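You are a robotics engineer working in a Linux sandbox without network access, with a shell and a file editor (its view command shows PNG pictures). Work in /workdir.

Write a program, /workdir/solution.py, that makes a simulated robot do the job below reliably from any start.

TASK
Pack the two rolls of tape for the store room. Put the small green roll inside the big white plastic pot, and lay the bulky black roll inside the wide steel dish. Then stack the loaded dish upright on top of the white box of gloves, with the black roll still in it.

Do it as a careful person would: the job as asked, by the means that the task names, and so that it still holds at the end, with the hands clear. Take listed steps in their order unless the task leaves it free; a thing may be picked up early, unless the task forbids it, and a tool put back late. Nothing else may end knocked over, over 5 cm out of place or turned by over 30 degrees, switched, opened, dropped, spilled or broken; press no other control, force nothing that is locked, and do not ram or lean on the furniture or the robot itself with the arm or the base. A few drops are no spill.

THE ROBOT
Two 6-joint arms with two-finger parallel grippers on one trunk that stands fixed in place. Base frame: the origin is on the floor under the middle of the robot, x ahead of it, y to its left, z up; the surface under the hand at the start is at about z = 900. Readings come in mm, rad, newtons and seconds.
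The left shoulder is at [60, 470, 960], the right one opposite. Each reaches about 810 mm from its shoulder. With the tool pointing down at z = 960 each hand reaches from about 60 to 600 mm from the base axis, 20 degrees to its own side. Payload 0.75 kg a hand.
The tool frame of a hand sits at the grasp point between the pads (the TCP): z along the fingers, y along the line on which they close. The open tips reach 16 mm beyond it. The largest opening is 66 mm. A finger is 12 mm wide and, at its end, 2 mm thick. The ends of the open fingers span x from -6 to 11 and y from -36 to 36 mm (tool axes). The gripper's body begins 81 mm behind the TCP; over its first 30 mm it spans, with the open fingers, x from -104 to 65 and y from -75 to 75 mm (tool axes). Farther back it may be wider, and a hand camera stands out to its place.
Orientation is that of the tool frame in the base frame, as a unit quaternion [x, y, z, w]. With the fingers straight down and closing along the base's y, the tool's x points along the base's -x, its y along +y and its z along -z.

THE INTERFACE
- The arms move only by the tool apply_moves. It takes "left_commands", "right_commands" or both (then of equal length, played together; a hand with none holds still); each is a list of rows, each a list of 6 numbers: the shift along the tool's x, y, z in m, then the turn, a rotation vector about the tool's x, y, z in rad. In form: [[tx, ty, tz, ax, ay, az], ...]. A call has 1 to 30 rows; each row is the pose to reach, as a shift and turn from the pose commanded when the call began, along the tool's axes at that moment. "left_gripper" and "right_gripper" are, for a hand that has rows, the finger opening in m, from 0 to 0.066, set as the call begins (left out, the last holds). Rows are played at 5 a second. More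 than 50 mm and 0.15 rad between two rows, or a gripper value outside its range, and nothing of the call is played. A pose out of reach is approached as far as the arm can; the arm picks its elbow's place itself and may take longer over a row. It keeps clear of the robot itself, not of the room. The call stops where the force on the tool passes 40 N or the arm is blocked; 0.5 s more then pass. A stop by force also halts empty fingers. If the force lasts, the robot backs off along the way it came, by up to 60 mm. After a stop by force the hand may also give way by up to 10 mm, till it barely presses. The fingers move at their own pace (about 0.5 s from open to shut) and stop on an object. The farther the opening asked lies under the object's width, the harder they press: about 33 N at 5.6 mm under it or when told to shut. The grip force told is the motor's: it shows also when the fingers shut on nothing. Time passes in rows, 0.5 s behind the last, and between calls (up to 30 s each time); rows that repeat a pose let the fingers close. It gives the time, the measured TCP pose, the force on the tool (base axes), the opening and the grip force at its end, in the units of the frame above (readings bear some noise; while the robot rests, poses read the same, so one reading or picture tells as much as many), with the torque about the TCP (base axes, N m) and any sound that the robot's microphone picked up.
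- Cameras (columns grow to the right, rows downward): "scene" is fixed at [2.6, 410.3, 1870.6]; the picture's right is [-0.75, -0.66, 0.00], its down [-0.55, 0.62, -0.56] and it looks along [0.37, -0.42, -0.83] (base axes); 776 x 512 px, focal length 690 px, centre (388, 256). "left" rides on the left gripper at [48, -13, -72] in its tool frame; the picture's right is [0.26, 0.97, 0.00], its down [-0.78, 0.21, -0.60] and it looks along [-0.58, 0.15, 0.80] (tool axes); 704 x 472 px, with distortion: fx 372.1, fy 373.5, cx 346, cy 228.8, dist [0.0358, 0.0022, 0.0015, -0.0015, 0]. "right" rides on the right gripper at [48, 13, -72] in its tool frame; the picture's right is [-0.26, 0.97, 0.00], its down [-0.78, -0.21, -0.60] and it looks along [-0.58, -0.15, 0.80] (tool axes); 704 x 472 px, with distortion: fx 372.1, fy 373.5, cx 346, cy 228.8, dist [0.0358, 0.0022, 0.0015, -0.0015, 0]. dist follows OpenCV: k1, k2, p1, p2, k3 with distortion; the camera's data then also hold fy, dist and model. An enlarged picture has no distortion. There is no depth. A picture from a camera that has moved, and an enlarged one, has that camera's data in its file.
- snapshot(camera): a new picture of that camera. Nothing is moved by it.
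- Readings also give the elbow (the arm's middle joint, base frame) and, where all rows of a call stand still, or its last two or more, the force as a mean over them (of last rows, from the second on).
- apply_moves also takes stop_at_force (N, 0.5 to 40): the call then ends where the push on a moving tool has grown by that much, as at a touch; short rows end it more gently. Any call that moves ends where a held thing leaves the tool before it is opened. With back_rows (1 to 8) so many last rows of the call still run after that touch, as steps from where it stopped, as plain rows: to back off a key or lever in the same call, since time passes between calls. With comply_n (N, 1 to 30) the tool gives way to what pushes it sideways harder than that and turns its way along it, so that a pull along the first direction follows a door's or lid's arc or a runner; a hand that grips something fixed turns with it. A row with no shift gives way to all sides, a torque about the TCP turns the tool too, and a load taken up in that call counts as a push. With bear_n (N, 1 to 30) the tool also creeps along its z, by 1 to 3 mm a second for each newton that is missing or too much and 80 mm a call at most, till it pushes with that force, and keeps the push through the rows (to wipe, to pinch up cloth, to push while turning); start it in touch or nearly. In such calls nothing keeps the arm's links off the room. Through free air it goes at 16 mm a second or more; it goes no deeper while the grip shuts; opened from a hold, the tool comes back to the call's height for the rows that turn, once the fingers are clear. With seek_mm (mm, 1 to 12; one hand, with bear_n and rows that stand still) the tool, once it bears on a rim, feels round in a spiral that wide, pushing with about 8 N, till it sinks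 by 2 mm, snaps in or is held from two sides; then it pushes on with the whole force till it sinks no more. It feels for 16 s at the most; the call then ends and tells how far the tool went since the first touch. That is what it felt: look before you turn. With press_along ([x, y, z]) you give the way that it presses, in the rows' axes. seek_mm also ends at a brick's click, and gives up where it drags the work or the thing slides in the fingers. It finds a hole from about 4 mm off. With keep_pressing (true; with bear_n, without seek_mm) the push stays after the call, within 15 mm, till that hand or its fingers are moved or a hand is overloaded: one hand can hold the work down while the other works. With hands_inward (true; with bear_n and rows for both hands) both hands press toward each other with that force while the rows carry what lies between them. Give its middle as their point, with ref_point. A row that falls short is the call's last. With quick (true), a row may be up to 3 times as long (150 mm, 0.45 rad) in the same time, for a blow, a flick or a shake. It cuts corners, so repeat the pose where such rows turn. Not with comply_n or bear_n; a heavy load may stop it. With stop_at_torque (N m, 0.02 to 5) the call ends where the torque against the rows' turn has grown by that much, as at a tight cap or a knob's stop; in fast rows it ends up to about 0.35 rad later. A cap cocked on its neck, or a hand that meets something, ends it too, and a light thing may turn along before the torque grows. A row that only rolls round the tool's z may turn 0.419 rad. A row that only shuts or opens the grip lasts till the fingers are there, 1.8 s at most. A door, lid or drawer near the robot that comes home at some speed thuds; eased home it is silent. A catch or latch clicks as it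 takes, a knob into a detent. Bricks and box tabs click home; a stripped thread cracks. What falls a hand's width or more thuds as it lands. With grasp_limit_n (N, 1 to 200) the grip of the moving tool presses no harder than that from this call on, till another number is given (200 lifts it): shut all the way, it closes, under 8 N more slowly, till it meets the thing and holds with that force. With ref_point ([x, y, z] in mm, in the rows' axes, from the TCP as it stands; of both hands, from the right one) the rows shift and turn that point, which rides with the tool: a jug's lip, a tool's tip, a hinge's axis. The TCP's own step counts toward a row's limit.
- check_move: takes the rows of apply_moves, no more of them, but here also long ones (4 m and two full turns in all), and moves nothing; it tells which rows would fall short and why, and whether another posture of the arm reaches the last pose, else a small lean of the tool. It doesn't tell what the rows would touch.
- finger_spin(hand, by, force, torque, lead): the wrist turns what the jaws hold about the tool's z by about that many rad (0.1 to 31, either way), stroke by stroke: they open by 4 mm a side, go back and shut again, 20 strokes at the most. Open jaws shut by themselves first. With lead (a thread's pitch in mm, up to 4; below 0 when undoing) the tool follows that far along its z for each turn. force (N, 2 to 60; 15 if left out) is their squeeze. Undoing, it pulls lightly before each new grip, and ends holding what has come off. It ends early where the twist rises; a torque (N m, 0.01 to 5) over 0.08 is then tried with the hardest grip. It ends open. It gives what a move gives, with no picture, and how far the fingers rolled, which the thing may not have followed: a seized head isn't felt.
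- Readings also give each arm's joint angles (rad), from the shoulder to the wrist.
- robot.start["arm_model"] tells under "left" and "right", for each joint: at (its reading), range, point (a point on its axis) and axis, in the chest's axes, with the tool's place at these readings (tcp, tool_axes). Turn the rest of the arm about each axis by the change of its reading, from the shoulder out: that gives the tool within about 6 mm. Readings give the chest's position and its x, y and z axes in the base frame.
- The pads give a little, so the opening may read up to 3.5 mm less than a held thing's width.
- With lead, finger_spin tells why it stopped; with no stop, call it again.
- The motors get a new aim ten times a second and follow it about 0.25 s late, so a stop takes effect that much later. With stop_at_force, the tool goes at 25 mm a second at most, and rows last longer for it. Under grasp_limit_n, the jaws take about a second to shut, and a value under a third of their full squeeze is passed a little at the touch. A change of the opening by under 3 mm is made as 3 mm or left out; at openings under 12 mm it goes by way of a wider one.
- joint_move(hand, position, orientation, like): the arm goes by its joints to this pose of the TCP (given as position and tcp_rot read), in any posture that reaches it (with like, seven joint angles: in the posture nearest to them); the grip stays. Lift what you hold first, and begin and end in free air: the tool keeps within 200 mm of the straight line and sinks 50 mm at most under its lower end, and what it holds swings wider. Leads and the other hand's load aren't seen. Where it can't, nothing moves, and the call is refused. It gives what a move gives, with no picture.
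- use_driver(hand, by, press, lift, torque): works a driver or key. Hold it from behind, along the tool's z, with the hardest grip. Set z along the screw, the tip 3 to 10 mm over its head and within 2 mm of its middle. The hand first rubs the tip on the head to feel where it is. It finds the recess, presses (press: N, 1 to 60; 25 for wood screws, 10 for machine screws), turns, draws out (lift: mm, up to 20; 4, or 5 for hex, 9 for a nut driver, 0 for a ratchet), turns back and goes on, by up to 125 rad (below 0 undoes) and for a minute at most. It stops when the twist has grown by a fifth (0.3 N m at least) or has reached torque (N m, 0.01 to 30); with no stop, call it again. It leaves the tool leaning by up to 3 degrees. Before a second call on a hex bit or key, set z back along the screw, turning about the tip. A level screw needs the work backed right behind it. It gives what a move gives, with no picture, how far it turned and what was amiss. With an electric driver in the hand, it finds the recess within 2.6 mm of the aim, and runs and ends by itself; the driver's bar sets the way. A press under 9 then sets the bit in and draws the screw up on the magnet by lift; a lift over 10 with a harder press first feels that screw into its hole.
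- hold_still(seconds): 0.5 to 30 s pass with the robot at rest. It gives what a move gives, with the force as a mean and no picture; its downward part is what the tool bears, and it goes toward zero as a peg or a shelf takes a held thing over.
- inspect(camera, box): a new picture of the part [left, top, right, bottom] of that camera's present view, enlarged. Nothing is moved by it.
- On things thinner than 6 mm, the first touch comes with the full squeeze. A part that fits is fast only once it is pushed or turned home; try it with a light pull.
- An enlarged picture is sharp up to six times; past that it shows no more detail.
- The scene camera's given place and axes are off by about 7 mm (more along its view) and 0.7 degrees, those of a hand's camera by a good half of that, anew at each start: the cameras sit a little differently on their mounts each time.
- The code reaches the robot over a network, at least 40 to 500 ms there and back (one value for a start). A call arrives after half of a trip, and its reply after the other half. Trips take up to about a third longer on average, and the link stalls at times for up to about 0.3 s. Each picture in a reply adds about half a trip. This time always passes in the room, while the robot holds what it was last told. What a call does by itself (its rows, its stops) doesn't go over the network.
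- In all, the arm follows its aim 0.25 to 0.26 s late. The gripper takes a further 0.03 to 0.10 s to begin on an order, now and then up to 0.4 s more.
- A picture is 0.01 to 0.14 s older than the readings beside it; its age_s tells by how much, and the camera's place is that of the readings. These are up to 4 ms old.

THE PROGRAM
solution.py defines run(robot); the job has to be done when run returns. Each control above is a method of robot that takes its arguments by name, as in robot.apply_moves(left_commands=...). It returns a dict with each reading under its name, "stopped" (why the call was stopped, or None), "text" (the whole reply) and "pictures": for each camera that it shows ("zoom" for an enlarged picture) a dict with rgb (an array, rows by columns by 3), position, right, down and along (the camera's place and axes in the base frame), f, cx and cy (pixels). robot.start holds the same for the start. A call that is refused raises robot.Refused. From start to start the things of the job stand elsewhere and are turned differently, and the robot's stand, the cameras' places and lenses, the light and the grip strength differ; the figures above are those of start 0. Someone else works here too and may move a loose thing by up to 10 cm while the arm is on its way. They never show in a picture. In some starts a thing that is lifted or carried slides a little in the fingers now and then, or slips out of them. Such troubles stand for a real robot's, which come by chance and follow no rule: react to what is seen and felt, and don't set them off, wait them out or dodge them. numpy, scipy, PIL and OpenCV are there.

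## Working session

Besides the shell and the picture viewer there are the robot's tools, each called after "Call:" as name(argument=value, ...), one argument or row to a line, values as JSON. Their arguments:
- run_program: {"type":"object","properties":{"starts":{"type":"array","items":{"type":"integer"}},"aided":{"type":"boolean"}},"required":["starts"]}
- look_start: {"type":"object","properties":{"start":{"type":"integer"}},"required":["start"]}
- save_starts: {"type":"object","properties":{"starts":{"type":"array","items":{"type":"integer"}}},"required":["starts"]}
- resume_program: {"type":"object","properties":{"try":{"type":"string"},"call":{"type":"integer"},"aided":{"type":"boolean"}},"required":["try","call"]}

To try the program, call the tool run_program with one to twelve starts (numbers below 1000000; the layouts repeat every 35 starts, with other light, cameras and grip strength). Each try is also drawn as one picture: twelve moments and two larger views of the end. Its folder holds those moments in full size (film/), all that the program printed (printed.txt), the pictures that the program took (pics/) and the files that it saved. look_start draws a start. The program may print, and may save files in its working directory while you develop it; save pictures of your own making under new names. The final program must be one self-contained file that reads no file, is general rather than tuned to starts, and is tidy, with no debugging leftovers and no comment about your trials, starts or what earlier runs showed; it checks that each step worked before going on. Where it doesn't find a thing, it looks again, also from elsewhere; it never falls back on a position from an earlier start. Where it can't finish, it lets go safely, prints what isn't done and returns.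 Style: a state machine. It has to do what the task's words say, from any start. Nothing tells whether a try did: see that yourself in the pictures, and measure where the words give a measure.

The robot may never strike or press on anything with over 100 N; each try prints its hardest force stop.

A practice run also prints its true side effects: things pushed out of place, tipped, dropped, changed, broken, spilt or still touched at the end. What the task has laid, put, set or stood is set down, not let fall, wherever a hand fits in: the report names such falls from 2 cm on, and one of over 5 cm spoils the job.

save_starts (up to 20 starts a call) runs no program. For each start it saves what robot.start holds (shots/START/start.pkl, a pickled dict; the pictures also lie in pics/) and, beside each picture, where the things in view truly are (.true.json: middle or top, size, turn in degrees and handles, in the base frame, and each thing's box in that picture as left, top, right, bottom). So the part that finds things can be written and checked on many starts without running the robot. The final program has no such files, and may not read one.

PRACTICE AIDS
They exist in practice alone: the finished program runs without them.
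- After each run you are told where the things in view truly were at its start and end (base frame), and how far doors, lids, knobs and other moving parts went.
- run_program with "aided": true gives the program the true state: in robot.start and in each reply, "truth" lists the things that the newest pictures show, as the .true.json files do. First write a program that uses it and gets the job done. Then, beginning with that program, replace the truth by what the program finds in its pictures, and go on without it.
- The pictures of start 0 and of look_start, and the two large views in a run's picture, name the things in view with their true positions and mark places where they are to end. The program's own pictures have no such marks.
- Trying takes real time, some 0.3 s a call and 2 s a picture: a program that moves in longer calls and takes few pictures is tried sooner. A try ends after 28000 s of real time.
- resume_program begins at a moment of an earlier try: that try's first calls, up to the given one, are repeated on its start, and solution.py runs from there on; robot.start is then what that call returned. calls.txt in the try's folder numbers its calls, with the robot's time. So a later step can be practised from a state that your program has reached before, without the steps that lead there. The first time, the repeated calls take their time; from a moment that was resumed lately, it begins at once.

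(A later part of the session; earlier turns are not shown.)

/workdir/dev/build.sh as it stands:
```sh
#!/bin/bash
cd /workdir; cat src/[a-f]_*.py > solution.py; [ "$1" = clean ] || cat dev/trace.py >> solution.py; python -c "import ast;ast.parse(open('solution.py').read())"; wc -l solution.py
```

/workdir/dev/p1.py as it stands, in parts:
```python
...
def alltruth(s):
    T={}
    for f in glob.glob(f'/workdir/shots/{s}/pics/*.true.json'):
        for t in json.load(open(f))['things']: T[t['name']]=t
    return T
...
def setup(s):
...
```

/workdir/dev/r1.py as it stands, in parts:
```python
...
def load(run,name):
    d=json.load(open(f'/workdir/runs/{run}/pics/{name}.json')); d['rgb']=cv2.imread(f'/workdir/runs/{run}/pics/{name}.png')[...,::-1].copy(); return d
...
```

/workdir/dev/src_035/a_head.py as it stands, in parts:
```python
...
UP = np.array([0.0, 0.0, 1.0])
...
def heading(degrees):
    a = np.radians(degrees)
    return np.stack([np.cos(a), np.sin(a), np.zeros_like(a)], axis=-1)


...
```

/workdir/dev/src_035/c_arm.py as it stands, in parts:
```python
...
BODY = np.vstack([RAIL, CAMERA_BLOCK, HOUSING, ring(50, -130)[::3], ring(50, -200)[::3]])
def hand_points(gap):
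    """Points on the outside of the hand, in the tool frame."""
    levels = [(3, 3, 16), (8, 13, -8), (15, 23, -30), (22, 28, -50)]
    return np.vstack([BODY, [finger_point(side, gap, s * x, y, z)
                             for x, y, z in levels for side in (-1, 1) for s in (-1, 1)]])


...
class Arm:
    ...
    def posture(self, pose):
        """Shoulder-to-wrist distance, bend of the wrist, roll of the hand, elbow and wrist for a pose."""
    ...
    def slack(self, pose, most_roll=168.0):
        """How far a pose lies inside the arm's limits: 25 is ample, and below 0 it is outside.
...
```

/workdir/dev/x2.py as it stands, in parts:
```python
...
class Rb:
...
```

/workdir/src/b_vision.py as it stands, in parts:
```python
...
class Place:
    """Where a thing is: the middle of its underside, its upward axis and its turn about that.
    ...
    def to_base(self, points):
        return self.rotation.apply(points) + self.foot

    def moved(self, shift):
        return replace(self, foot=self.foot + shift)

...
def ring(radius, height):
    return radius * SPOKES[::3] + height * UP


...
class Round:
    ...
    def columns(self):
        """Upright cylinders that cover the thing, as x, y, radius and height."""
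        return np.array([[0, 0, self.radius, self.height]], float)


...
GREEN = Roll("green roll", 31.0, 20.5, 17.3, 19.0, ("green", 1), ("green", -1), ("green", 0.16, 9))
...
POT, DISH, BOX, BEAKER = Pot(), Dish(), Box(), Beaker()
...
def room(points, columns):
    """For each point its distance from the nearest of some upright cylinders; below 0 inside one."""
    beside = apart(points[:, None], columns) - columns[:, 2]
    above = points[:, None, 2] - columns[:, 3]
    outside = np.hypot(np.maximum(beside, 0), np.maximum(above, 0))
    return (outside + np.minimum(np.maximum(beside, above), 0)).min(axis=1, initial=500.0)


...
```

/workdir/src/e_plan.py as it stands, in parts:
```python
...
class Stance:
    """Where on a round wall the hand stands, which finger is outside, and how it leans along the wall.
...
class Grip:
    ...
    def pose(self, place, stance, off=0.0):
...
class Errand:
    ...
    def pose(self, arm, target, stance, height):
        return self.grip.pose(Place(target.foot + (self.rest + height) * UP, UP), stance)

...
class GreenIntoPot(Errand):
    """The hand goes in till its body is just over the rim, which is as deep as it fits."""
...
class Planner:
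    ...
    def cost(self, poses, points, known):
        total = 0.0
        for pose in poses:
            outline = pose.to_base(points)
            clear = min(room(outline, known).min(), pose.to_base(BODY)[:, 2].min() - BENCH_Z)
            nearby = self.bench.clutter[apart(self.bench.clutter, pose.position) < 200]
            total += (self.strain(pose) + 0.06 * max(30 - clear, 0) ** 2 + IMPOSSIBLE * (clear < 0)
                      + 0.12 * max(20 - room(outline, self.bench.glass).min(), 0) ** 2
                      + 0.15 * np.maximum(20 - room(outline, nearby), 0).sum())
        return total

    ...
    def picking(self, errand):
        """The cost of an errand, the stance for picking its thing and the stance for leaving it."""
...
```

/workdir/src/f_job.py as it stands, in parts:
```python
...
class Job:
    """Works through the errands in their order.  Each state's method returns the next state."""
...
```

```bash
cd /workdir && cat > dev/x5.py <<'E'
import sys; sys.argv,args=sys.argv[:1],sys.argv[1:]
exec(open('/workdir/dev/x2.py').read().split("if __name__")[0])
np.set_printoptions(precision=1)
job=Job(Rb(10)); arm=job.arms[0]; e=job.errands[0]
G=np.array([[550,300,37,995.]])
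for foot,st in (((643,167,894),Stance(225,-1,-36)),((606,196,895.6),Stance(240,-1,-36))):
  pl=Place(np.array(foot,float),UP)
  for off in (0,20,43,80):
    p=e.grip.pose(pl,st,off); P=hand_points(38); r=room(p.to_base(P),G); k=r.argmin()
    dense=np.vstack([ring(50,z) for z in range(-110,-260,-10)])
    *_,elbow,wrist=arm.posture(p)
    fore=np.linspace(elbow,wrist,20)
    print(off,p.position,'min %.0f at'%r[k],P[k],'dense wrist %.0f'%room(p.to_base(dense),G).min(),'forearm axis %.0f'%room(fore,G).min(),'wrist',wrist,'hand',arm.hand)
E
python dev/x5.py; ls runs/043_start10/film; ls runs/043_start10/pics | grep scene.png | tr '\n' ' '
```

```text
0 [623.9 151.9 916.2] min 19 at [  35.4   35.4 -130. ] dense wrist 14 forearm axis 88 wrist [ 540.8  234.9 1077.8] hand 199.80513006427037
20 [623.9 151.9 936.2] min 31 at [  35.4   35.4 -130. ] dense wrist 25 forearm axis 107 wrist [ 540.8  234.9 1097.8] hand 199.80513006427037
43 [623.9 151.9 959.2] min 32 at [ 63.  28. -71.] dense wrist 38 forearm axis 129 wrist [ 540.8  234.9 1120.8] hand 199.80513006427037
80 [623.9 151.9 996.2] min 38 at [ 63.  28. -71.] dense wrist 68 forearm axis 165 wrist [ 540.8  234.9 1157.8] hand 199.80513006427037
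0 [591.4 176.5 917.8] min 3 at [ 20.  75. -73.] dense wrist 8 forearm axis 99 wrist [ 489.7  235.2 1079.4] hand 199.80513006427037
20 [591.4 176.5 937.8] min 3 at [ 20.  75. -73.] dense wrist 18 forearm axis 116 wrist [ 489.7  235.2 1099.4] hand 199.80513006427037
43 [591.4 176.5 960.8] min 13 at [ 20.  75. -73.] dense wrist 37 forearm axis 137 wrist [ 489.7  235.2 1122.4] hand 199.80513006427037
80 [591.4 176.5 997.8] min 32 at [ 63.  28. -71.] dense wrist 71 forearm axis 172 wrist [ 489.7  235.2 1159.4] hand 199.80513006427037
00_0s.png
01_268s.png
02_389s.png
03_487s.png
04_496s.png
05_523s.png
06_527s.png
07_570s.png
08_581s.png
09_589s.png
10_592s.png
11_604s.png
000_scene.png 001_scene.png 008_scene.png 013_scene.png 014_scene.png 017_scene.png 031_scene.png 036_scene.png 037_scene.png 042_scene.png 064_scene.png 065_scene.png 070_scene.png 073_scene.png 092_scene.png 102_scene.png 118_scene.png 123_scene.png 124_scene.png 127_scene.png 146_scene.png 147_scene.png 151_scene.png 154_scene.png 169_scene.png 176_scene.png 179_scene.png 182_scene.png 195_scene.png 197_scene.png 200_scene.png 204_scene.png 221_scene.png 227_scene.png 241_scene.png 245_scene.png 250_scene.png 267_scene.png 269_scene.png 272_scene.png 276_scene.png 292_scene.png 299_scene.png 303_scene.png 306_scene.png 324_scene.png 325_scene.png 329_scene.png 331_scene.png 333_scene.png 336_scene.png 338_scene.png 340_scene.png 342_scene.png 344_scene.png 346_scene.png 348_scene.png 350_scene.png 352_scene.png 354_scene.png 356_scene.png 358_scene.png 359_scene.png 367_scene.png 369_scene.png 371_scene.png 373_scene.png 375_scene.png 377_scene.png 379_scene.png 381_scene.png 383_scene.png 385_scene.png 387_scene.png 389_scene.png 391_scene.png 396_scene.png 401_scene.png 404_scene.png 418_scene.png 419_scene.png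 423_scene.png 425_scene.png 427_scene.png 430_scene.png 432_scene.png 434_scene.png 436_scene.png 438_scene.png 440_scene.png 442_scene.png 444_scene.png 446_scene.png 448_scene.png 450_scene.png 451_scene.png 
```

```bash
cd /workdir && cat dev/q6.py; python - <<'E'
import json,glob
T={}
for f in glob.glob('/workdir/shots/10/pics/*.true.json'):
    for t in json.load(open(f))['things']: T[t['name']]=t
for n,t in T.items(): print(n,t.get('centre'),t.get('size'),t.get('foot_top_z'))
E
```

```text
# green pick under random moves, beaker known
import sys; sys.argv,args=sys.argv[:1],sys.argv[1:]
exec(open('/workdir/dev/p1.py').read().split("if __name__")[0])
rng=np.random.default_rng(int(args[0]))
e=GreenIntoPot()
def plan(b,arms,C):
    opts=[(*Planner(b,a).picking(e),a) for a in arms[:1]];c,st,st2,a=min(opts,key=lambda o:o[0]);place=b.places[GREEN]
    P=np.vstack([e.grip.pose(place,st,o).to_base(hand_points(e.grip.entry_gap if o<40 else 66)) for o in (0,20,e.grip.depth+30,e.grip.depth+70)])
    return c,'cost %d pitch %d known %d true %d slack %d'%(c,st.pitch,min(room(P,b.columns(without=(GREEN,))).min(),99),min(room(P,C).min(),99),a.slack(e.grip.pose(place,st)))
for s in map(int,args[1:]):
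  r=setup(s)
  if r is None: continue
  link,arms,b,C=r; true=dict(b.places); T=alltruth(s)
  if 'beaker' in T: b.glass=np.array([[*T['beaker']['centre'][:2],37,995]])
  for sh in (None,GREEN,GREEN,GREEN,POT,POT,POT,POT,POT):
    b.places=dict(true); d=np.zeros(3)
    if sh:
      for _ in range(50):
        d=rng.uniform(50,95)*heading(rng.uniform(0,360)); p=true[sh].moved(d)
        pts=p.to_base(sh.hull); pts[:,2]=905
        if room(pts,np.vstack([b.columns(without=(sh,)),C,b.clutter])).min()>8 and pts[:,0].min()>245: break
      else: continue
      b.places[sh]=p
    c,t=plan(b,arms,C); extra=''
    if c>70:
        pot=b.places[POT]; gap=apart(pot.foot,b.places[GREEN].foot); b.places[POT]=pot.moved(40*unit(pot.foot-b.places[GREEN].foot)); extra='apart %d -> '%gap+plan(b,arms,C)[1]
    print(s,sh and sh.name[:3],d,t,extra,flush=True)
insulating tape [586.0, 192.0, 909.0] [62.0, 62.0, 19.0] [900.0, 919.0]
waste water pot [312.0, 84.0, 965.0] [124.0, 121.0, 130.0] [900.0, 1030.0]
duct tape [359.0, -366.0, 924.0] [115.0, 115.0, 48.0] [900.0, 948.0]
parts dish None [94.0, 94.0] None
steel parts dish [333.0, -105.0, 921.0] [150.0, 146.0, 42.0] [900.0, 942.0]
box of nitrile gloves [532.0, 17.0, 933.0] [215.0, 122.0, 66.0] [900.0, 966.0]
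absolute filter [545.0, -460.0, 950.0] [36.0, 120.0, 100.0] [900.0, 1000.0]
weighing dish [530.0, 515.0, 912.0] [62.0, 60.0, 23.0] [900.0, 923.0]
coarse filter [565.0, -555.0, 950.0] [36.0, 120.0, 100.0] [900.0, 1000.0]
clogged filter [570.0, -370.0, 950.0] [36.0, 120.0, 100.0] [900.0, 1000.0]
salt pot [570.0, 410.0, 930.0] [58.0, 57.0, 60.0] [900.0, 960.0]
beaker [550.0, 300.0, 947.0] [75.0, 71.0, 95.0] [900.0, 995.0]
spare jar [430.0, 750.0, 939.0] [68.0, 68.0, 79.0] [900.0, 979.0]
memory card [530.0, -280.0, 902.0] [54.0, 64.0, 5.0] [900.0, 905.0]
stirring spoon [590.0, 660.0, 907.0] [140.0, 29.0, 14.0] [900.0, 914.0]
```

```bash
cd /workdir && cat > dev/x6.py <<'E'
import sys; sys.argv,args=sys.argv[:1],sys.argv[1:]
exec(open('/workdir/dev/p1.py').read().split("if __name__")[0])
cv2.setNumThreads(1)
src=open('/workdir/src/e_plan.py').read()
g2=dict(globals()); exec(src.replace('0.12 * max(20 - room(outline, self.bench.glass)','0.3 * max(20 - room(outline, self.bench.glass)'),g2)
e=GreenIntoPot()
def plan(PL,b,a):
    c,st,st2=PL(b,a).picking(e);place=b.places[GREEN]
    P=np.vstack([e.grip.pose(place,st,o).to_base(hand_points(e.grip.entry_gap if o<40 else 66)) for o in (0,20,e.grip.depth+30,e.grip.depth+70)])
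    return c,st.pitch,min(room(P,b.columns(without=(GREEN,))).min(),99),min(room(P,b.glass).min(),99),min(room(P,b.clutter).min(),99),a.slack(e.grip.pose(place,st))
def case(s):
  rng=np.random.default_rng(s); out=[]
  r=setup(s)
  if r is None: return out
  link,arms,b,C=r; true=dict(b.places); T=alltruth(s)
  if 'beaker' not in T: return out
  b.glass=np.array([[*T['beaker']['centre'][:2],37,995]])
  for sh in (None,GREEN,GREEN,GREEN,GREEN,GREEN,POT,POT):
    b.places=dict(true)
    if sh:
      for _ in range(50):
        d=rng.uniform(50,95)*heading(rng.uniform(0,360)); p=true[sh].moved(d)
        pts=p.to_base(sh.hull); pts[:,2]=905
        if room(pts,np.vstack([b.columns(without=(sh,)),C,b.clutter])).min()>8 and pts[:,0].min()>245: break
      else: continue
      b.places[sh]=p
    x=plan(Planner,b,arms[0]); y=plan(g2['Planner'],b,arms[0]) if x[3]<20 else x
    out.append((s,*b.places[GREEN].foot[:2],*x,*y))
  return out
from multiprocessing import Pool
with Pool(2) as P: R=np.array([r for o in P.map(case,range(35)) for r in o])
print(len(R),'glass<10',(R[:,6]<10).sum(),(R[:,12]<10).sum(),'glass<15',(R[:,6]<15).sum(),(R[:,12]<15).sum())
print('s x y | cost pitch known glass clutter slack | same'); print(R[R[:,6]<15])
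E
export OMP_NUM_THREADS=1 OPENBLAS_NUM_THREADS=1; time python dev/x6.py
```

```text
264 glass<10 6 5 glass<15 12 9
s x y | cost pitch known glass clutter slack | same
[[  1. 596. 307.  40. -24.  21.  15.  -3.  24.  43. -24.  45.  19.   6.  19.]
 [  1. 596. 307.  44. -24.  19.  15.  -3.  24.  49. -24.  19.  15.  -3.  24.]
 [ 10. 586. 192.  83.  24.  23.  10.  -9.  25. 101.  24.  23.  10.  -9.  25.]
 [ 10. 633. 161. 152. -36.  20.  12.  -7.  17. 167. -36.  20.  12.  -7.  17.]
 [ 10. 586. 192.  82.  24.  23.  10.  -9.  25. 101.  24.  23.  10.  -9.  25.]
 [ 10. 586. 192.  81.  24.  23.  10.  -9.  25. 100.  24.  23.  10.  -9.  25.]
 [ 13. 528. 178. 162. -24.  17.   6.  -3.  14. 208. -24.  17.   6.  -3.  14.]
 [ 13. 528. 178. 229. -24.   0.   6.  -3.  14. 275. -24.   0.   6.  -3.  14.]
 [ 18. 660. 191. 111. -46.  20.  11.  -8.  19. 111. -46.   8.  30.  -7.  25.]
 [ 22. 549. 310.  32.   0.  21.  10.  -3.  23.  50.   0.  21.  10.  -3.  23.]
 [ 24. 495. 305.  46. -24.  21.   9.  -6.  39.  59.   0.   9.  21.  -7.  36.]
 [ 28. 680. 251.  95. -46.  20.  12.  -4.  19. 115. -46.  20.  12.  -4.  19.]]
real	5m11.495s
user	9m52.730s
sys	0m1.158s
```

```bash
cd /workdir && rm -rf dev/src_043 && cp -r src dev/src_043 && cat > dev/inj_check.py <<'E'


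_inj={}
def _isd(cls):
    f=cls.is_done
    def g(self,bench):
        _inj[self]=_inj.get(self,0)+1
        if _inj[self]<=2: print('   INJECT check'); return False
        return f(self,bench)
    cls.is_done=g
_isd(BlackIntoDish); _isd(DishOntoBox)
E
dev/build.sh; cat dev/inj_check.py >> solution.py
```

```text
2072 solution.py
```

Call:
run_program(
  starts=[32,26,8,20,3],
  aided=true,
)

```text
start 32: the program ran to its end; ended at 1109 s after 466 calls; force stops 4, the hardest at 40 N; side effects: none; picture: runs/044_start32/film.png
truly, at the start (base frame, mm): insulating tape middle [515.0, 291.0, 909.0], turned 73.0 degrees; waste water pot middle [445.0, 140.0, 965.0], turned -71.0 degrees; duct tape middle [415.0, -318.0, 924.0], turned -78.0 degrees; parts dish top [426.0, -112.0, 914.0], turned -100.0 degrees; steel parts dish middle [426.0, -112.0, 921.0], turned -100.0 degrees; box of nitrile gloves middle [640.0, -30.0, 933.0], turned -90.0 degrees; absolute filter middle [645.0, -460.0, 950.0], turned -86.0 degrees; weighing dish middle [630.0, 515.0, 912.0], turned -90.0 degrees; coarse filter middle [665.0, -555.0, 950.0], turned -99.0 degrees; spare jar middle [530.0, 750.0, 939.0], turned -90.0 degrees; clogged filter middle [670.0, -370.0, 950.0], turned -77.0 degrees; salt pot middle [670.0, 410.0, 930.0], turned -90.0 degrees; beaker middle [650.0, 300.0, 947.0], turned -90.0 degrees
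truly, at the end (base frame, mm): insulating tape middle [451.0, 126.0, 913.0], turned 60.0 degrees; waste water pot middle [445.0, 140.0, 965.0], turned -70.0 degrees; duct tape middle [617.0, -61.0, 1004.0], turned -102.0 degrees; parts dish top [613.0, -61.0, 980.0], turned -137.0 degrees; steel parts dish middle [613.0, -61.0, 987.0], turned -137.0 degrees; box of nitrile gloves middle [620.0, -43.0, 933.0], turned -92.0 degrees; spare jar middle [530.0, 750.0, 939.0], turned -90.0 degrees; absolute filter middle [645.0, -460.0, 950.0], turned -86.0 degrees; coarse filter middle [665.0, -555.0, 950.0], turned -99.0 degrees; clogged filter middle [670.0, -370.0, 950.0], turned -77.0 degrees
truly, parts that move: cleaner spray trigger turns from 0 (shut) to 20 (open) degrees: -0 at the start, -0 to -0 on the way, -0 at the end; lab balance tare button slides from 0 (shut) to 2 (open) mm: -0 at the start, -0 to -0 on the way, -0 at the end; generator switch turns from -12 (shut) to 12 (open) degrees: -12 at the start, -12 to -12 on the way, -12 at the end; top drawer slides from 0 (shut) to 475 (open) mm: 0 at the start, 0 to 0 on the way, 0 at the end; fan switch turns from -12 (shut) to 12 (open) degrees: -12 at the start, -12 to -12 on the way, -12 at the end; fan speed dial turns from -120 (shut) to 120 (open) degrees: -120 at the start, -120 to -120 on the way, -120 at the end; second drawer slides from 0 (shut) to 475 (open) mm: 0 at the start, 0 to 0 on the way, 0 at the end; generator head turns from 0 (shut) to 100 (open) degrees: -0 at the start, -0 to -0 on the way, -0 at the end
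While stacking the loaded dish on the box of gloves: the right arm was stopped: stopped in row 5 (right hand): the held thing left the tool; the commanded pose is now the measured one.
While stacking the loaded dish on the box of gloves: the right arm was stopped: stopped in row 7 (right hand): the force on the tool passed its limit at 40 N (the readings are from after the stop); the commanded pose is now the measured one.
While stacking the loaded dish on the box of gloves: the right arm was stopped: stopped in row 3 (right hand): the force on the tool passed its limit at 40 N (the readings are from after the stop); the commanded pose is now the measured one.
While stacking the loaded dish on the box of gloves: the right arm was stopped: stopped in row 3 (right hand): the force on the tool passed its limit at 40 N (the readings are from after the stop); the commanded pose is now the measured one.
While stacking the loaded dish on the box of gloves: the right arm was stopped: stopped in row 2 (right hand): the force on the tool passed its limit at 40 N (the readings are from after the stop); the commanded pose is now the measured one.
While laying the black roll inside the dish: a thing is nowhere to be seen.
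While laying the black roll inside the dish: a thing is nowhere to be seen.
While laying the black roll inside the dish: a thing is nowhere to be seen.
Not done: laying the black roll inside the dish; stacking the loaded dish on the box of gloves.

start 26: the program ran to its end; ended at 474 s after 324 calls; force stops 0; side effects: none; picture: runs/044_start26/film.png
truly, at the start (base frame, mm): insulating tape middle [399.0, 147.0, 909.0], turned 138.0 degrees; waste water pot middle [385.0, 20.0, 965.0], turned 4.0 degrees; duct tape middle [379.0, -448.0, 924.0], turned 53.0 degrees; parts dish top [313.0, -179.0, 914.0], turned 133.0 degrees; steel parts dish middle [313.0, -179.0, 921.0], turned 133.0 degrees; box of nitrile gloves middle [552.0, -18.0, 933.0], turned -75.0 degrees; spare jar middle [430.0, 650.0, 939.0], turned -90.0 degrees; weighing dish middle [530.0, 415.0, 912.0], turned -90.0 degrees; salt pot middle [570.0, 310.0, 930.0], turned -90.0 degrees; stirring spoon middle [590.0, 560.0, 907.0], turned -83.0 degrees; ink pad middle [350.0, 800.0, 908.0], turned -90.0 degrees; beaker middle [550.0, 200.0, 947.0], turned -90.0 degrees; memory card middle [530.0, -380.0, 902.0], turned -78.0 degrees
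truly, at the end (base frame, mm): insulating tape middle [394.0, 11.0, 913.0], turned -153.0 degrees; waste water pot middle [379.0, 22.0, 965.0], turned 6.0 degrees; duct tape middle [551.0, -29.0, 1004.0], turned 89.0 degrees; parts dish top [547.0, -27.0, 980.0], turned 129.0 degrees; steel parts dish middle [547.0, -27.0, 987.0], turned 129.0 degrees; box of nitrile gloves middle [548.0, -21.0, 933.0], turned -76.0 degrees; absolute filter middle [545.0, -560.0, 950.0], turned -86.0 degrees; clogged filter middle [570.0, -470.0, 950.0], turned -77.0 degrees; memory card middle [530.0, -380.0, 902.0], turned -78.0 degrees; weighing dish middle [530.0, 415.0, 912.0], turned -90.0 degrees; coarse filter middle [565.0, -655.0, 950.0], turned -99.0 degrees; stirring spoon middle [590.0, 560.0, 907.0], turned -83.0 degrees; salt pot middle [570.0, 310.0, 930.0], turned -90.0 degrees; memory card middle [620.0, -365.0, 902.0], turned -107.0 degrees; top drawer middle [477.0, -350.0, 777.0], slid to 0.0 (shut 0.0, open 475.0); fan speed dial middle [698.0, -462.0, 962.0], turned to -120.0 degrees (shut -120.0, open 120.0)
truly, parts that move: generator switch turns from -12 (shut) to 12 (open) degrees: -12 at the start, -12 to -12 on the way, -12 at the end; generator head turns from 0 (shut) to 100 (open) degrees: -0 at the start, -0 to -0 on the way, -0 at the end; lab balance tare button slides from 0 (shut) to 2 (open) mm: -0 at the start, -0 to -0 on the way, -0 at the end; top drawer slides from 0 (shut) to 475 (open) mm: 0 at the start, 0 to 0 on the way, 0 at the end; fan switch turns from -12 (shut) to 12 (open) degrees: -12 at the start, -12 to -12 on the way, -12 at the end; fan speed dial turns from -120 (shut) to 120 (open) degrees: -120 at the start, -120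 to -120 on the way, -120 at the end; second drawer slides from 0 (shut) to 475 (open) mm: 0 at the start, 0 to 0 on the way, 0 at the end
While laying the black roll inside the dish: a finger has met the top of the black roll.
All done.

start 8: the program ran to its end; ended at 385 s after 302 calls; force stops 0; side effects: none; picture: runs/044_start8/film.png
truly, at the start (base frame, mm): insulating tape middle [613.0, 255.0, 909.0], turned 115.0 degrees; waste water pot middle [391.0, 271.0, 965.0], turned 44.0 degrees; duct tape middle [377.0, -301.0, 924.0], turned -14.0 degrees; parts dish top [416.0, 56.0, 914.0], turned 176.0 degrees; steel parts dish middle [416.0, 56.0, 921.0], turned 176.0 degrees; box of nitrile gloves middle [640.0, 70.0, 933.0], turned -90.0 degrees; absolute filter middle [645.0, -360.0, 950.0], turned -86.0 degrees; beaker middle [650.0, 400.0, 947.0], turned -90.0 degrees; coarse filter middle [665.0, -455.0, 950.0], turned -99.0 degrees; weighing dish middle [630.0, 615.0, 912.0], turned -90.0 degrees; salt pot middle [670.0, 510.0, 930.0], turned -90.0 degrees
truly, at the end (base frame, mm): insulating tape middle [398.0, 285.0, 913.0], turned 101.0 degrees; waste water pot middle [388.0, 272.0, 965.0], turned 44.0 degrees; duct tape middle [634.0, 86.0, 1004.0], turned 19.0 degrees; parts dish top [631.0, 84.0, 980.0], turned 158.0 degrees; steel parts dish middle [631.0, 84.0, 987.0], turned 158.0 degrees; box of nitrile gloves middle [638.0, 72.0, 933.0], turned -90.0 degrees; absolute filter middle [645.0, -360.0, 950.0], turned -86.0 degrees; coarse filter middle [665.0, -455.0, 950.0], turned -99.0 degrees
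truly, parts that move: generator switch turns from -12 (shut) to 12 (open) degrees: -12 at the start, -12 to -12 on the way, -12 at the end; generator head turns from 0 (shut) to 100 (open) degrees: -0 at the start, -0 to -0 on the way, -0 at the end; cleaner spray trigger turns from 0 (shut) to 20 (open) degrees: -0 at the start, -0 to -0 on the way, -0 at the end; top drawer slides from 0 (shut) to 475 (open) mm: 0 at the start, 0 to 0 on the way, 0 at the end; second drawer slides from 0 (shut) to 475 (open) mm: 0 at the start, 0 to 0 on the way, 0 at the end; fan switch turns from -12 (shut) to 12 (open) degrees: -12 at the start, -12 to -12 on the way, -12 at the end; fan speed dial turns from -120 (shut) to 120 (open) degrees: -120 at the start, -120 to -120 on the way, -120 at the end
All done.

start 20: the program ran to its end; ended at 381 s after 261 calls; force stops 0; side effects: none; picture: runs/044_start20/film.png
truly, at the start (base frame, mm): insulating tape middle [539.0, 259.0, 909.0], turned 163.0 degrees; waste water pot middle [278.0, 146.0, 965.0], turned -10.0 degrees; duct tape middle [374.0, -293.0, 924.0], turned -77.0 degrees; parts dish top [302.0, -57.0, 914.0], turned 174.0 degrees; steel parts dish middle [302.0, -57.0, 921.0], turned 174.0 degrees; box of nitrile gloves middle [515.0, 50.0, 933.0], turned 93.0 degrees; absolute filter middle [545.0, -410.0, 950.0], turned -86.0 degrees; coarse filter middle [565.0, -505.0, 950.0], turned -99.0 degrees; weighing dish middle [530.0, 565.0, 912.0], turned -90.0 degrees; beaker middle [550.0, 350.0, 947.0], turned -90.0 degrees; salt pot middle [570.0, 460.0, 930.0], turned -90.0 degrees; clogged filter middle [570.0, -320.0, 950.0], turned -77.0 degrees; spare jar middle [430.0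, 800.0, 939.0], turned -90.0 degrees; memory card middle [530.0, -230.0, 902.0], turned -78.0 degrees; stirring spoon middle [590.0, 710.0, 907.0], turned -83.0 degrees
truly, at the end (base frame, mm): insulating tape middle [275.0, 139.0, 913.0], turned 91.0 degrees; waste water pot middle [280.0, 147.0, 965.0], turned -7.0 degrees; duct tape middle [521.0, 56.0, 1004.0], turned -79.0 degrees; parts dish top [518.0, 58.0, 980.0], turned 136.0 degrees; steel parts dish middle [518.0, 58.0, 987.0], turned 136.0 degrees; box of nitrile gloves middle [514.0, 51.0, 933.0], turned 93.0 degrees; absolute filter middle [545.0, -410.0, 950.0], turned -86.0 degrees; coarse filter middle [565.0, -505.0, 950.0], turned -99.0 degrees; weighing dish middle [530.0, 565.0, 912.0], turned -90.0 degrees; beaker middle [550.0, 350.0, 947.0], turned -90.0 degrees; salt pot middle [570.0, 460.0, 930.0], turned -90.0 degrees; clogged filter middle [570.0, -320.0, 950.0], turned -77.0 degrees; memory card middle [530.0, -230.0, 902.0], turned -78.0 degrees; spare jar middle [430.0, 800.0, 939.0], turned -90.0 degrees; stirring spoon middle [590.0, 710.0, 907.0], turned -83.0 degrees
truly, parts that move: generator switch turns from -12 (shut) to 12 (open) degrees: -12 at the start, -12 to -12 on the way, -12 at the end; generator head turns from 0 (shut) to 100 (open) degrees: -0 at the start, -0 to -0 on the way, -0 at the end; cleaner spray trigger turns from 0 (shut) to 20 (open) degrees: -0 at the start, -0 to -0 on the way, -0 at the end; fan switch turns from -12 (shut) to 12 (open) degrees: -12 at the start, -12 to -12 on the way, -12 at the end; top drawer slides from 0 (shut) to 475 (open) mm: 0 at the start, 0 to 0 on the way, 0 at the end; second drawer slides from 0 (shut) to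 475 (open) mm: 0 at the start, 0 to 0 on the way, 0 at the end
While laying the black roll inside the dish: a finger has met the top of the black roll.
All done.

start 3: the program ran to its end; ended at 367 s after 266 calls; force stops 0; side effects: none; picture: runs/044_start3/film.png
truly, at the start (base frame, mm): insulating tape middle [457.0, 373.0, 909.0], turned -62.0 degrees; waste water pot middle [303.0, 209.0, 965.0], turned -26.0 degrees; duct tape middle [304.0, -313.0, 924.0], turned -96.0 degrees; parts dish top [355.0, -65.0, 914.0], turned 42.0 degrees; steel parts dish middle [355.0, -65.0, 921.0], turned 42.0 degrees; box of nitrile gloves middle [540.0, 70.0, 933.0], turned -90.0 degrees; coarse filter middle [565.0, -455.0, 950.0], turned -99.0 degrees; beaker middle [550.0, 400.0, 947.0], turned -90.0 degrees; absolute filter middle [545.0, -360.0, 950.0], turned -86.0 degrees; salt pot middle [570.0, 510.0, 930.0], turned -90.0 degrees; weighing dish middle [530.0, 615.0, 912.0], turned -90.0 degrees; clogged filter middle [570.0, -270.0, 950.0], turned -77.0 degrees; memory card middle [530.0, -180.0, 902.0], turned -78.0 degrees; flask of salt water middle [690.0, 390.0, 972.0], turned -90.0 degrees
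truly, at the end (base frame, mm): insulating tape middle [299.0, 198.0, 913.0], turned -88.0 degrees; waste water pot middle [304.0, 210.0, 965.0], turned -25.0 degrees; duct tape middle [536.0, 75.0, 1004.0], turned -77.0 degrees; parts dish top [533.0, 76.0, 980.0], turned 46.0 degrees; steel parts dish middle [533.0, 76.0, 987.0], turned 46.0 degrees; box of nitrile gloves middle [540.0, 69.0, 933.0], turned -90.0 degrees; coarse filter middle [565.0, -455.0, 950.0], turned -99.0 degrees; absolute filter middle [545.0, -360.0, 950.0], turned -86.0 degrees; beaker middle [550.0, 400.0, 947.0], turned -90.0 degrees; salt pot middle [570.0, 510.0, 930.0], turned -90.0 degrees; weighing dish middle [530.0, 615.0, 912.0], turned -90.0 degrees; clogged filter middle [570.0, -270.0, 950.0], turned -77.0 degrees
truly, parts that move: lab balance tare button slides from 0 (shut) to 2 (open) mm: -0 at the start, -0 to -0 on the way, -0 at the end; lab balance side door slides from 0 (shut) to 108 (open) mm: 0 at the start, 0 to 0 on the way, 0 at the end; generator switch turns from -12 (shut) to 12 (open) degrees: -12 at the start, -12 to -12 on the way, -12 at the end; top drawer slides from 0 (shut) to 475 (open) mm: 0 at the start, 0 to 0 on the way, 0 at the end; fan switch turns from -12 (shut) to 12 (open) degrees: -12 at the start, -12 to -12 on the way, -12 at the end; fan speed dial turns from -120 (shut) to 120 (open) degrees: -120 at the start, -120 to -120 on the way, -120 at the end; second drawer slides from 0 (shut) to 475 (open) mm: 0 at the start, 0 to 0 on the way, 0 at the end; generator head turns from 0 (shut) to 100 (open) degrees: -0 at the start, -0 to -0 on the way, -0 at the end
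While putting the green roll inside the pot: the green roll is no longer under the hand.
While laying the black roll inside the dish: a finger has met the top of the black roll.
All done.
```

```bash
cd /workdir && awk '/CHECK dish/{p=1} p' runs/044_start32/trace.txt | head -75 | cut -c1-230; echo; grep -B8 "finger has met" runs/044_start{26,20,3}/trace.txt | cut -d- -f2- | cut -c1-170 | grep -E "plan|feel|last"
```

```text
[258] t347 CHECK dish right 
   [261] hand black roll [632.2 -47.6 987.1] tilt2.1 q0.93 o0.93 s1.00 near [639.8 -28.  982.8]  TRUE [631.0, -54.0] z980.0 t0
   [261] confirm dish [629.1 -45.2 973.4] tilt2.1 q0.53 o0.53 s0.16 aim [632.4 -47.1 973.1] 8  TRUE [627.0, -53.0] z966.0 t0
   [261] hand dish [626.6 -47.8 974.4] tilt0.9 q0.60 o0.60 s0.18 near [632.4 -47.1 973.1]  TRUE [627.0, -53.0] z966.0 t0
   [263] hand black roll [633.1 -48.1 986.9] tilt2.3 q0.87 o0.87 s1.00 near [639.8 -28.  982.8]  TRUE [631.0, -54.0] z980.0 t0
   [263] confirm dish [629.2 -46.3 973.5] tilt2.3 q0.86 o0.86 s0.33 aim [633.4 -47.6 972.9] 8  TRUE [627.0, -53.0] z966.0 t0
   INJECT check
   [265] hand black roll [631.  -52.1 982.3] tilt0.2 q0.94 o0.94 s1.00 near [630.4 -52.9 981.9]  TRUE [631.0, -54.0] z980.0 t0
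   [265] confirm dish [628.9 -49.2 968.3] tilt0.3 q0.50 o0.50 s0.19 aim [631.1 -52.1 968.3] 8  TRUE [627.0, -53.0] z966.0 t0
   [265] hand dish [622.1 -53.5 969.3] tilt1.9 q0.68 o0.68 s0.20 near [631.1 -52.1 968.3]  TRUE [627.0, -53.0] z966.0 t0
   INJECT check
[265] t356 PICK dish right 
   plan 45 Stance(azimuth=165, side=-1, pitch=46)
   [267] hand black roll [627.6 -49.9 983.3] tilt0.4 q0.92 o0.92 s1.00 near [630.7 -52.3 981.8]  TRUE [631.0, -54.0] z980.0 t0
   [267] confirm dish [623.6 -48.5 969.8] tilt0.5 q0.98 o0.98 s0.39 aim [627.5 -49.8 969.3] 8  TRUE [627.0, -53.0] z966.0 t0
   plan 42 Stance(azimuth=165, side=-1, pitch=46)
   [271] hand black roll [625.4 -51.8 983. ] tilt0.9 q1.00 o1.00 s0.44 near [627.9 -50.7 983.4]  TRUE [631.0, -54.0] z980.0 t0
   [271] confirm dish [621.5 -50.6 969.3] tilt0.9 q0.91 o0.91 s0.45 aim [621.4 -50.7 969. ] 4  TRUE [627.0, -53.0] z966.0 t0
   [277] last black roll [626.4 -51.  983.5] tilt0.0 q1.00 o1.00 s0.47 d [ 0.2 -0.   0.1]
   feel False 1027:6.7/2 1018:7.8/5 1007:1.0/6 1000:-0.6/5 xy [0.8 0.4]
   gap 4.6 grip 33 [555.8 -36.6 998.7]
   hold gap 4.9 [ 555.6  -36.5 1021.2]  TRUE [626.0, -55.0] z976.0 t5  TRUE [630.0, -35.0] z900.0 t0
[285] t387 CARRY dish right Stance(azimuth=165, side=-1, pitch=46)
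   glance [  0. -25.  30.]
   STOP stopped in row 7 (right hand): the force on the tool passed its limit at 40 N (the readings are from after the stop); the commanded pose is now the measured one
While stacking the loaded dish on the box of gloves: the right arm was stopped: stopped in row 7 (right hand): the force on the tool passed its limit at 40 N (the readings are from after the stop); the commanded pose is now the me
[288] t389 RECOVER dish right 
[289] t392 PUT_BACK dish right 
   hold gap 4.9 [ 557.7  -35.6 1034.1]  TRUE [628.0, -54.0] z988.0 t5  TRUE [630.0, -35.0] z900.0 t0
   [294] elbow 67 F 34
   STOP stopped in row 3 (right hand): the force on the tool passed its limit at 40 N (the readings are from after the stop); the commanded pose is now the measured one
While stacking the loaded dish on the box of gloves: the right arm was stopped: stopped in row 3 (right hand): the force on the tool passed its limit at 40 N (the readings are from after the stop); the commanded pose is now the me
[296] t397 RECOVER dish right 
[297] t399 PUT_BACK dish right 
   hold gap 5.1 [ 554.3  -34.2 1030.4]  TRUE [625.0, -52.0] z985.0 t5  TRUE [630.0, -35.0] z900.0 t0
   STOP stopped in row 3 (right hand): the force on the tool passed its limit at 40 N (the readings are from after the stop); the commanded pose is now the measured one
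While stacking the loaded dish on the box of gloves: the right arm was stopped: stopped in row 3 (right hand): the force on the tool passed its limit at 40 N (the readings are from after the stop); the commanded pose is now the me
[304] t405 RECOVER dish right 
[305] t407 PUT_BACK dish right 
   hold gap 5.1 [ 555.1  -36.9 1027.7]  TRUE [625.0, -56.0] z981.0 t5  TRUE [630.0, -35.0] z900.0 t0
   [310] elbow 66 F 34
   [312] elbow 67 F 39
   [314] elbow 67 F 38
   STOP stopped in row 2 (right hand): the force on the tool passed its limit at 40 N (the readings are from after the stop); the commanded pose is now the measured one
While stacking the loaded dish on the box of gloves: the right arm was stopped: stopped in row 2 (right hand): the force on the tool passed its limit at 40 N (the readings are from after the stop); the commanded pose is now the me
[316] t416 RECOVER dish right 
[317] t418 PUT_BACK dish right 
   hold gap 5.1 [ 554.6  -36.4 1029.9]  TRUE [625.0, -55.0] z984.0 t5  TRUE [630.0, -35.0] z900.0 t0
   [328] elbow 69 F 40
   [332] elbow 69 F 35
   feel True 1030:-5.4/-0(988,t6) 1026:-9.3/-3(980,t5) 1022:-5.9/-6(979,t6) 1018:-2.2/-6(979,t6) 1014:-4.1/-5(973,t6) 1010:0.3/-12(974,t6) 1006:5.5/-5(975,t6) 1002:5.8/-7(972,t6) 998:8.8/-3(971,t7) 994:10.3/-7(970,t6) 990:14.7/-1(
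   gap 15.4 grip 2 [554.2 -32.6 995.4]
[349] t444 SURVEY dish right 
   [352] search black roll none
   [352] search dish none
   [352] search box of gloves none
   glass [[653.5 301.4  37.  995. ]] [650.0, 300.0, 947.0]
[352] t450 SEARCH black roll right 
   [354] hand black roll [604.1  88.5 875.1] tilt3.2 q0.15 o0.42 s0.08 near [631.  69. 900.]  TRUE [617.0, -61.0] z980.0 t0
   [354] hand black roll [452.2 149.3 913.1] tilt3.5 q0.13 o0.36 s0.09 near [402. 137. 900.]  TRUE [617.0, -61.0] z980.0 t0
   [354] hand black roll [398.2 571.5 915.2] tilt3.2 q0.03 o0.08 s0.08 near [399. 575. 900.]  TRUE [617.0, -61.0] z980.0 t0
   [354] hand dish [746.  637.5 889.1] tilt2.9 q0.53 o0.53 s0.86 near [733. 620. 900.]  TRUE [613.0, -61.0] z966.0 t0
   [354] hand dish [582.9  77.8 922.4] tilt3.9 q0.43 o0.43 s0.12 near [605.  72. 900.]  TRUE [613.0, -61.0] z966.0 t0
   [354] hand dish [261.2 121.7 896.9] tilt10.6 q0.38 o0.38 s0.38 near [256. 134. 900.]  TRUE [613.0, -61.0] z966.0 t0
   [356] hand black roll [ 269.1 -150.3  885.3] tilt2.9 q0.16 o0.29 s0.06 near [ 262. -137.  900.]  TRUE [617.0, -61.0] z980.0 t0
   [356] hand black roll [389.7 310.5 908.6] tilt2.9 q0.05 o0.15 s0.11 near [396. 316. 900.]  TRUE [617.0, -61.0] z980.0 t0
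   [356] hand black roll [410.3 384.7 900.3] tilt0.0 q0.06 o0.15 s0.09 near [405. 357. 900.]  TRUE [617.0, -61.0] z980.0 t0
   [356] hand dish [ 730.6 -110.7  922.9] tilt1.8 q0.56 o0.56 s0.73 near [ 763. -128.  900.]  TRUE [613.0, -61.0] z966.0 t0
   [356] hand dish [ 274.5 -135.   887.9] tilt3.2 q0.60 o0.60 s0.31 near [ 271. -134.  900.]  TRUE [613.0, -61.0] z966.0 t0
   [356] hand dish [714.9 433.9 887.3] tilt1.2 q0.65 o0.66 s0.53 near [688. 426. 900.]  TRUE [613.0, -61.0] z966.0 t0
   [358] hand black roll [ 693.2 -384.7  918.6] tilt1.8 q0.41 o0.50 s0.64 near [ 718. -414.  900.]  TRUE [617.0, -61.0] z980.0 t0
   [358] hand black roll [ 704.1 -394.2  913.4] tilt4.2 q0.38 o0.51 s0.62 near [ 688. -340.  900.]  TRUE [617.0, -61.0] z980.0 t0
   [358] hand black roll [ 745.7 -118.5  949.1] tilt8.9 q0.55 o0.55 s0.80 near [ 772. -152.  900.]  TRUE [617.0, -61.0] z980.0 t0
   [358] hand dish [ 735.2 -380.6  871.1] tilt3.0 q0.65 o0.68 s0.52 near [ 727. -390.  900.]  TRUE [613.0, -61.0] z966.0 t0
   [358] hand dish [ 701.4 -348.7  920.7] tilt2.7 q0.72 o0.72 s0.50 near [ 697. -322.  900.]  TRUE [613.0, -61.0] z966.0 t0

   plan 0 Stance(azimuth=345, side=-1, pitch=0)
   plan 0 Stance(azimuth=345, side=-1, pitch=0)
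   [146] last black roll [ 317.9 -181.5  914.9] tilt0.0 q1.00 o1.00 s0.40 d [ 0.2 -0.5  0.3]
   feel True 982:2.0/7 973:-1.8/7 954:4.1/12 954:2.6/14 xy [ 2.5 -0.5]
   plan 0 Stance(azimuth=240, side=1, pitch=0)
   plan 0 Stance(azimuth=240, side=1, pitch=0)
   [118] last black roll [296.9 -57.3 913.2] tilt0.4 q0.35 o0.99 s0.77 d [ 0.1 -0.1  0.6]
   feel True 980:0.4/7 971:-0.6/8 952:4.0/20 xy [ 0.5 -0. ]
   plan 0 Stance(azimuth=270, side=1, pitch=0)
   plan 0 Stance(azimuth=240, side=-1, pitch=0)
   [133] last black roll [351.9 -68.  914.8] tilt0.0 q1.00 o1.00 s0.44 d [ 0.3 -0.   0.2]
   feel True 982:0.9/7 973:-0.1/7 954:3.6/19 xy [-0.5 -0.1]
```

View /workdir/runs/044_start32/film.png

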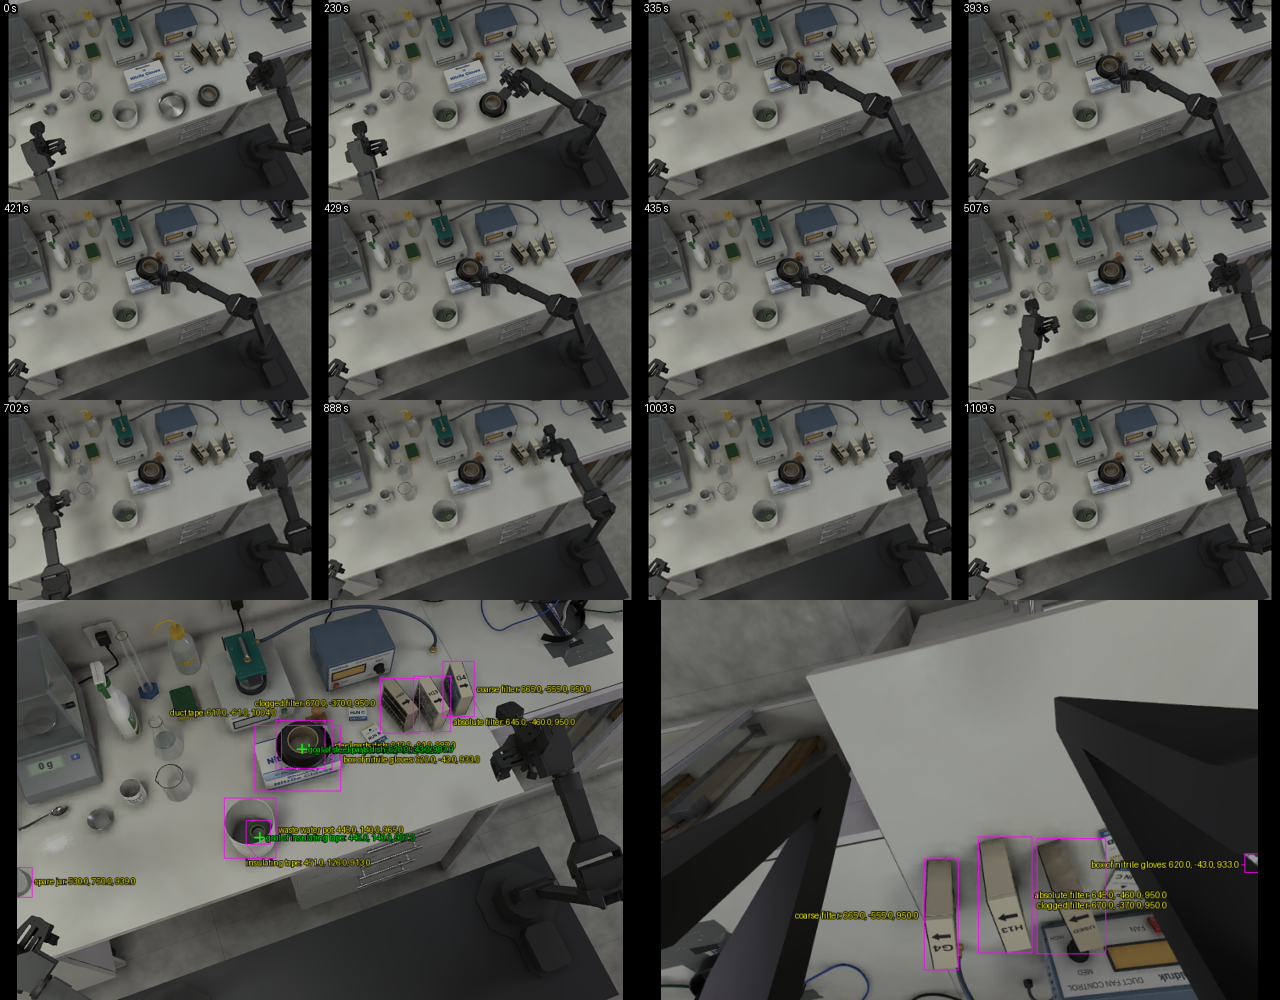

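```bash
cd /workdir && cat > dev/x7.py <<'E'
import sys; sys.argv,args=sys.argv[:1],sys.argv[1:]
exec(open('/workdir/dev/x2.py').read().split("if __name__")[0])
import re
np.set_printoptions(precision=1)
job=Job(Rb(32)); arm=job.arms[1]; e=job.errands[2]
for z in (0,20,45,72):
    p=e.grip.pose(Place(np.array([627,-53,966.+z]),UP),Stance(165,-1,46)); print(z,np.array(arm.posture(p)[:3]),arm.slack(p),p.to_base(BODY)[:,2].min())
rows=[]
for f in sorted(glob.glob('/workdir/runs/0[234]*_*/trace.txt')):
    if int(f.split('/')[3][:3])<28: continue
    s=int(f.split('/')[3].split('start')[1]); t=open(f).read(); job=Job(Rb(s%35))
    mx={m[1]:m[2] for m in re.finditer(r'(left|right): min elbow \d+ maxF (\d+)',t)}
    for m in re.finditer(r'aim \[ *(\S+) +(\S+) +(\S+?) *\] 28 .*\n(?:.*\n){0,2}?.*SET_DOWN dish (left|right) Stance\(azimuth=(\d+), side=(-?1), pitch=(-?\d+)',t):
        a=job.arms[m[4]=='right']; st=Stance(int(m[5]),int(m[6]),int(m[7])); tg=Place(np.array([float(m[k]) for k in (1,2,3)]),UP,-90.)
        P=np.array([a.posture(job.errands[2].pose(a,tg,st,h))[:3] for h in (0,42,72)])
        rows.append((P[:,1].min(),P[:,0].max(),int(mx[m[4]]),f.split('/')[3],st))
for r in sorted(rows,key=lambda r:r[0])[:16]: print('bend %.0f dist %.0f maxF %d %s %s'%r)
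print(len(rows),np.percentile([r[0] for r in rows],[25,50,75]),np.percentile([r[2] for r in rows],[25,50,75,90]),arm.upper+arm.fore)
print(job.link.robot.start['arm_model']['right'])
E
python dev/x7.py; sed -n '286,296p' runs/044_start32/calls.txt | cut -c1-200; grep -h "elbow .* F " runs/03[56]*/trace.txt runs/04[34]*/trace.txt | grep -v "min elbow" | wc -l
```

```text
0 [531.7  30.3 116.3] 22.427347094501002 977.1154695945158
20 [538.1  33.4 118.7] 20.18861218400995 997.1154695945158
45 [547.   37.5 121.3] 17.066829604743763 1022.1154695945157
72 [557.8  42.4 123.7] 13.310481250028005 1049.1154695945156
bend 31 dist 563 maxF 31 030_start4208 Stance(azimuth=210, side=-1, pitch=-46, held=None)
bend 33 dist 559 maxF 32 030_start12 Stance(azimuth=165, side=1, pitch=-46, held=None)
bend 36 dist 557 maxF 31 044_start8 Stance(azimuth=195, side=-1, pitch=-46, held=None)
bend 38 dist 571 maxF 40 044_start32 Stance(azimuth=165, side=1, pitch=-46, held=None)
bend 39 dist 544 maxF 28 035_start4215 Stance(azimuth=195, side=-1, pitch=-36, held=None)
bend 40 dist 540 maxF 29 043_start26 Stance(azimuth=270, side=1, pitch=36, held=None)
bend 40 dist 541 maxF 29 043_start26 Stance(azimuth=270, side=1, pitch=36, held=None)
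bend 42 dist 559 maxF 30 036_start4224 Stance(azimuth=195, side=1, pitch=36, held=None)
bend 42 dist 561 maxF 32 035_start4209 Stance(azimuth=195, side=-1, pitch=-36, held=None)
bend 42 dist 559 maxF 30 036_start4233 Stance(azimuth=210, side=-1, pitch=-36, held=None)
bend 43 dist 560 maxF 29 035_start4218 Stance(azimuth=180, side=1, pitch=-46, held=None)
bend 46 dist 559 maxF 29 028_start4229 Stance(azimuth=180, side=-1, pitch=36, held=None)
bend 46 dist 561 maxF 29 036_start7008 Stance(azimuth=105, side=-1, pitch=36, held=None)
bend 47 dist 560 maxF 31 043_start8 Stance(azimuth=105, side=-1, pitch=36, held=None)
bend 47 dist 559 maxF 31 036_start4221 Stance(azimuth=180, side=-1, pitch=-36, held=None)
bend 47 dist 562 maxF 31 044_start8 Stance(azimuth=105, side=-1, pitch=36, held=None)
62 [47.  54.9 61.3] [29. 30. 31. 32.] 605.7842244796817
{'at': [-0.00052, -0.33598, 0.0, 1.58389, 0.00087, 1.90014, -0.00052], 'range': [[-3.05433, 3.05433], [-1.81514, 1.22173], [0.0, 0.0], [0.03491, 3.10669], [-3.05433, 3.05433], [-1.8326, 2.19911], [-3.05433, 3.05433]], 'point': [[60.0, -470.0, -48.1], [60.0, -470.0, 0.0], [60.0, -470.0, 0.0], [17.3, -470.0, 302.9], [207.0, -470.1, 366.3], [301.8, -470.1, 398.1], [301.1, -470.0, 293.3]], 'axis': [[0.0, 0.0, 1.0], [0.0005, 1.0, 0.0], [0.0, 0.0, 0.0], [0.0005, 1.0, 0.0], [0.9483, -0.0004, 0.3173], [0.0002, 1.0, 0.0008], [-0.0065, 0.0008, -1.0]], 'slides': [False, False, False, False, False, False, False], 'tcp': [300.6, -470.0, 198.3], 'tool_axes': [[-1.0, 0.0004, 0.0057], [0.0004, 1.0, 0.0008], [-0.0057, 0.0008, -1.0]]}
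286 386.9 s snapshot
287 387.2 s snapshot
288 389.4 s apply_moves
289 391.6 s hold_still
290 393.1 s apply_moves
291 393.2 s snapshot
292 394.5 s apply_moves
293 394.6 s snapshot
294 395.9 s apply_moves
295 396.0 s snapshot
296 397.1 s apply_moves
14
```

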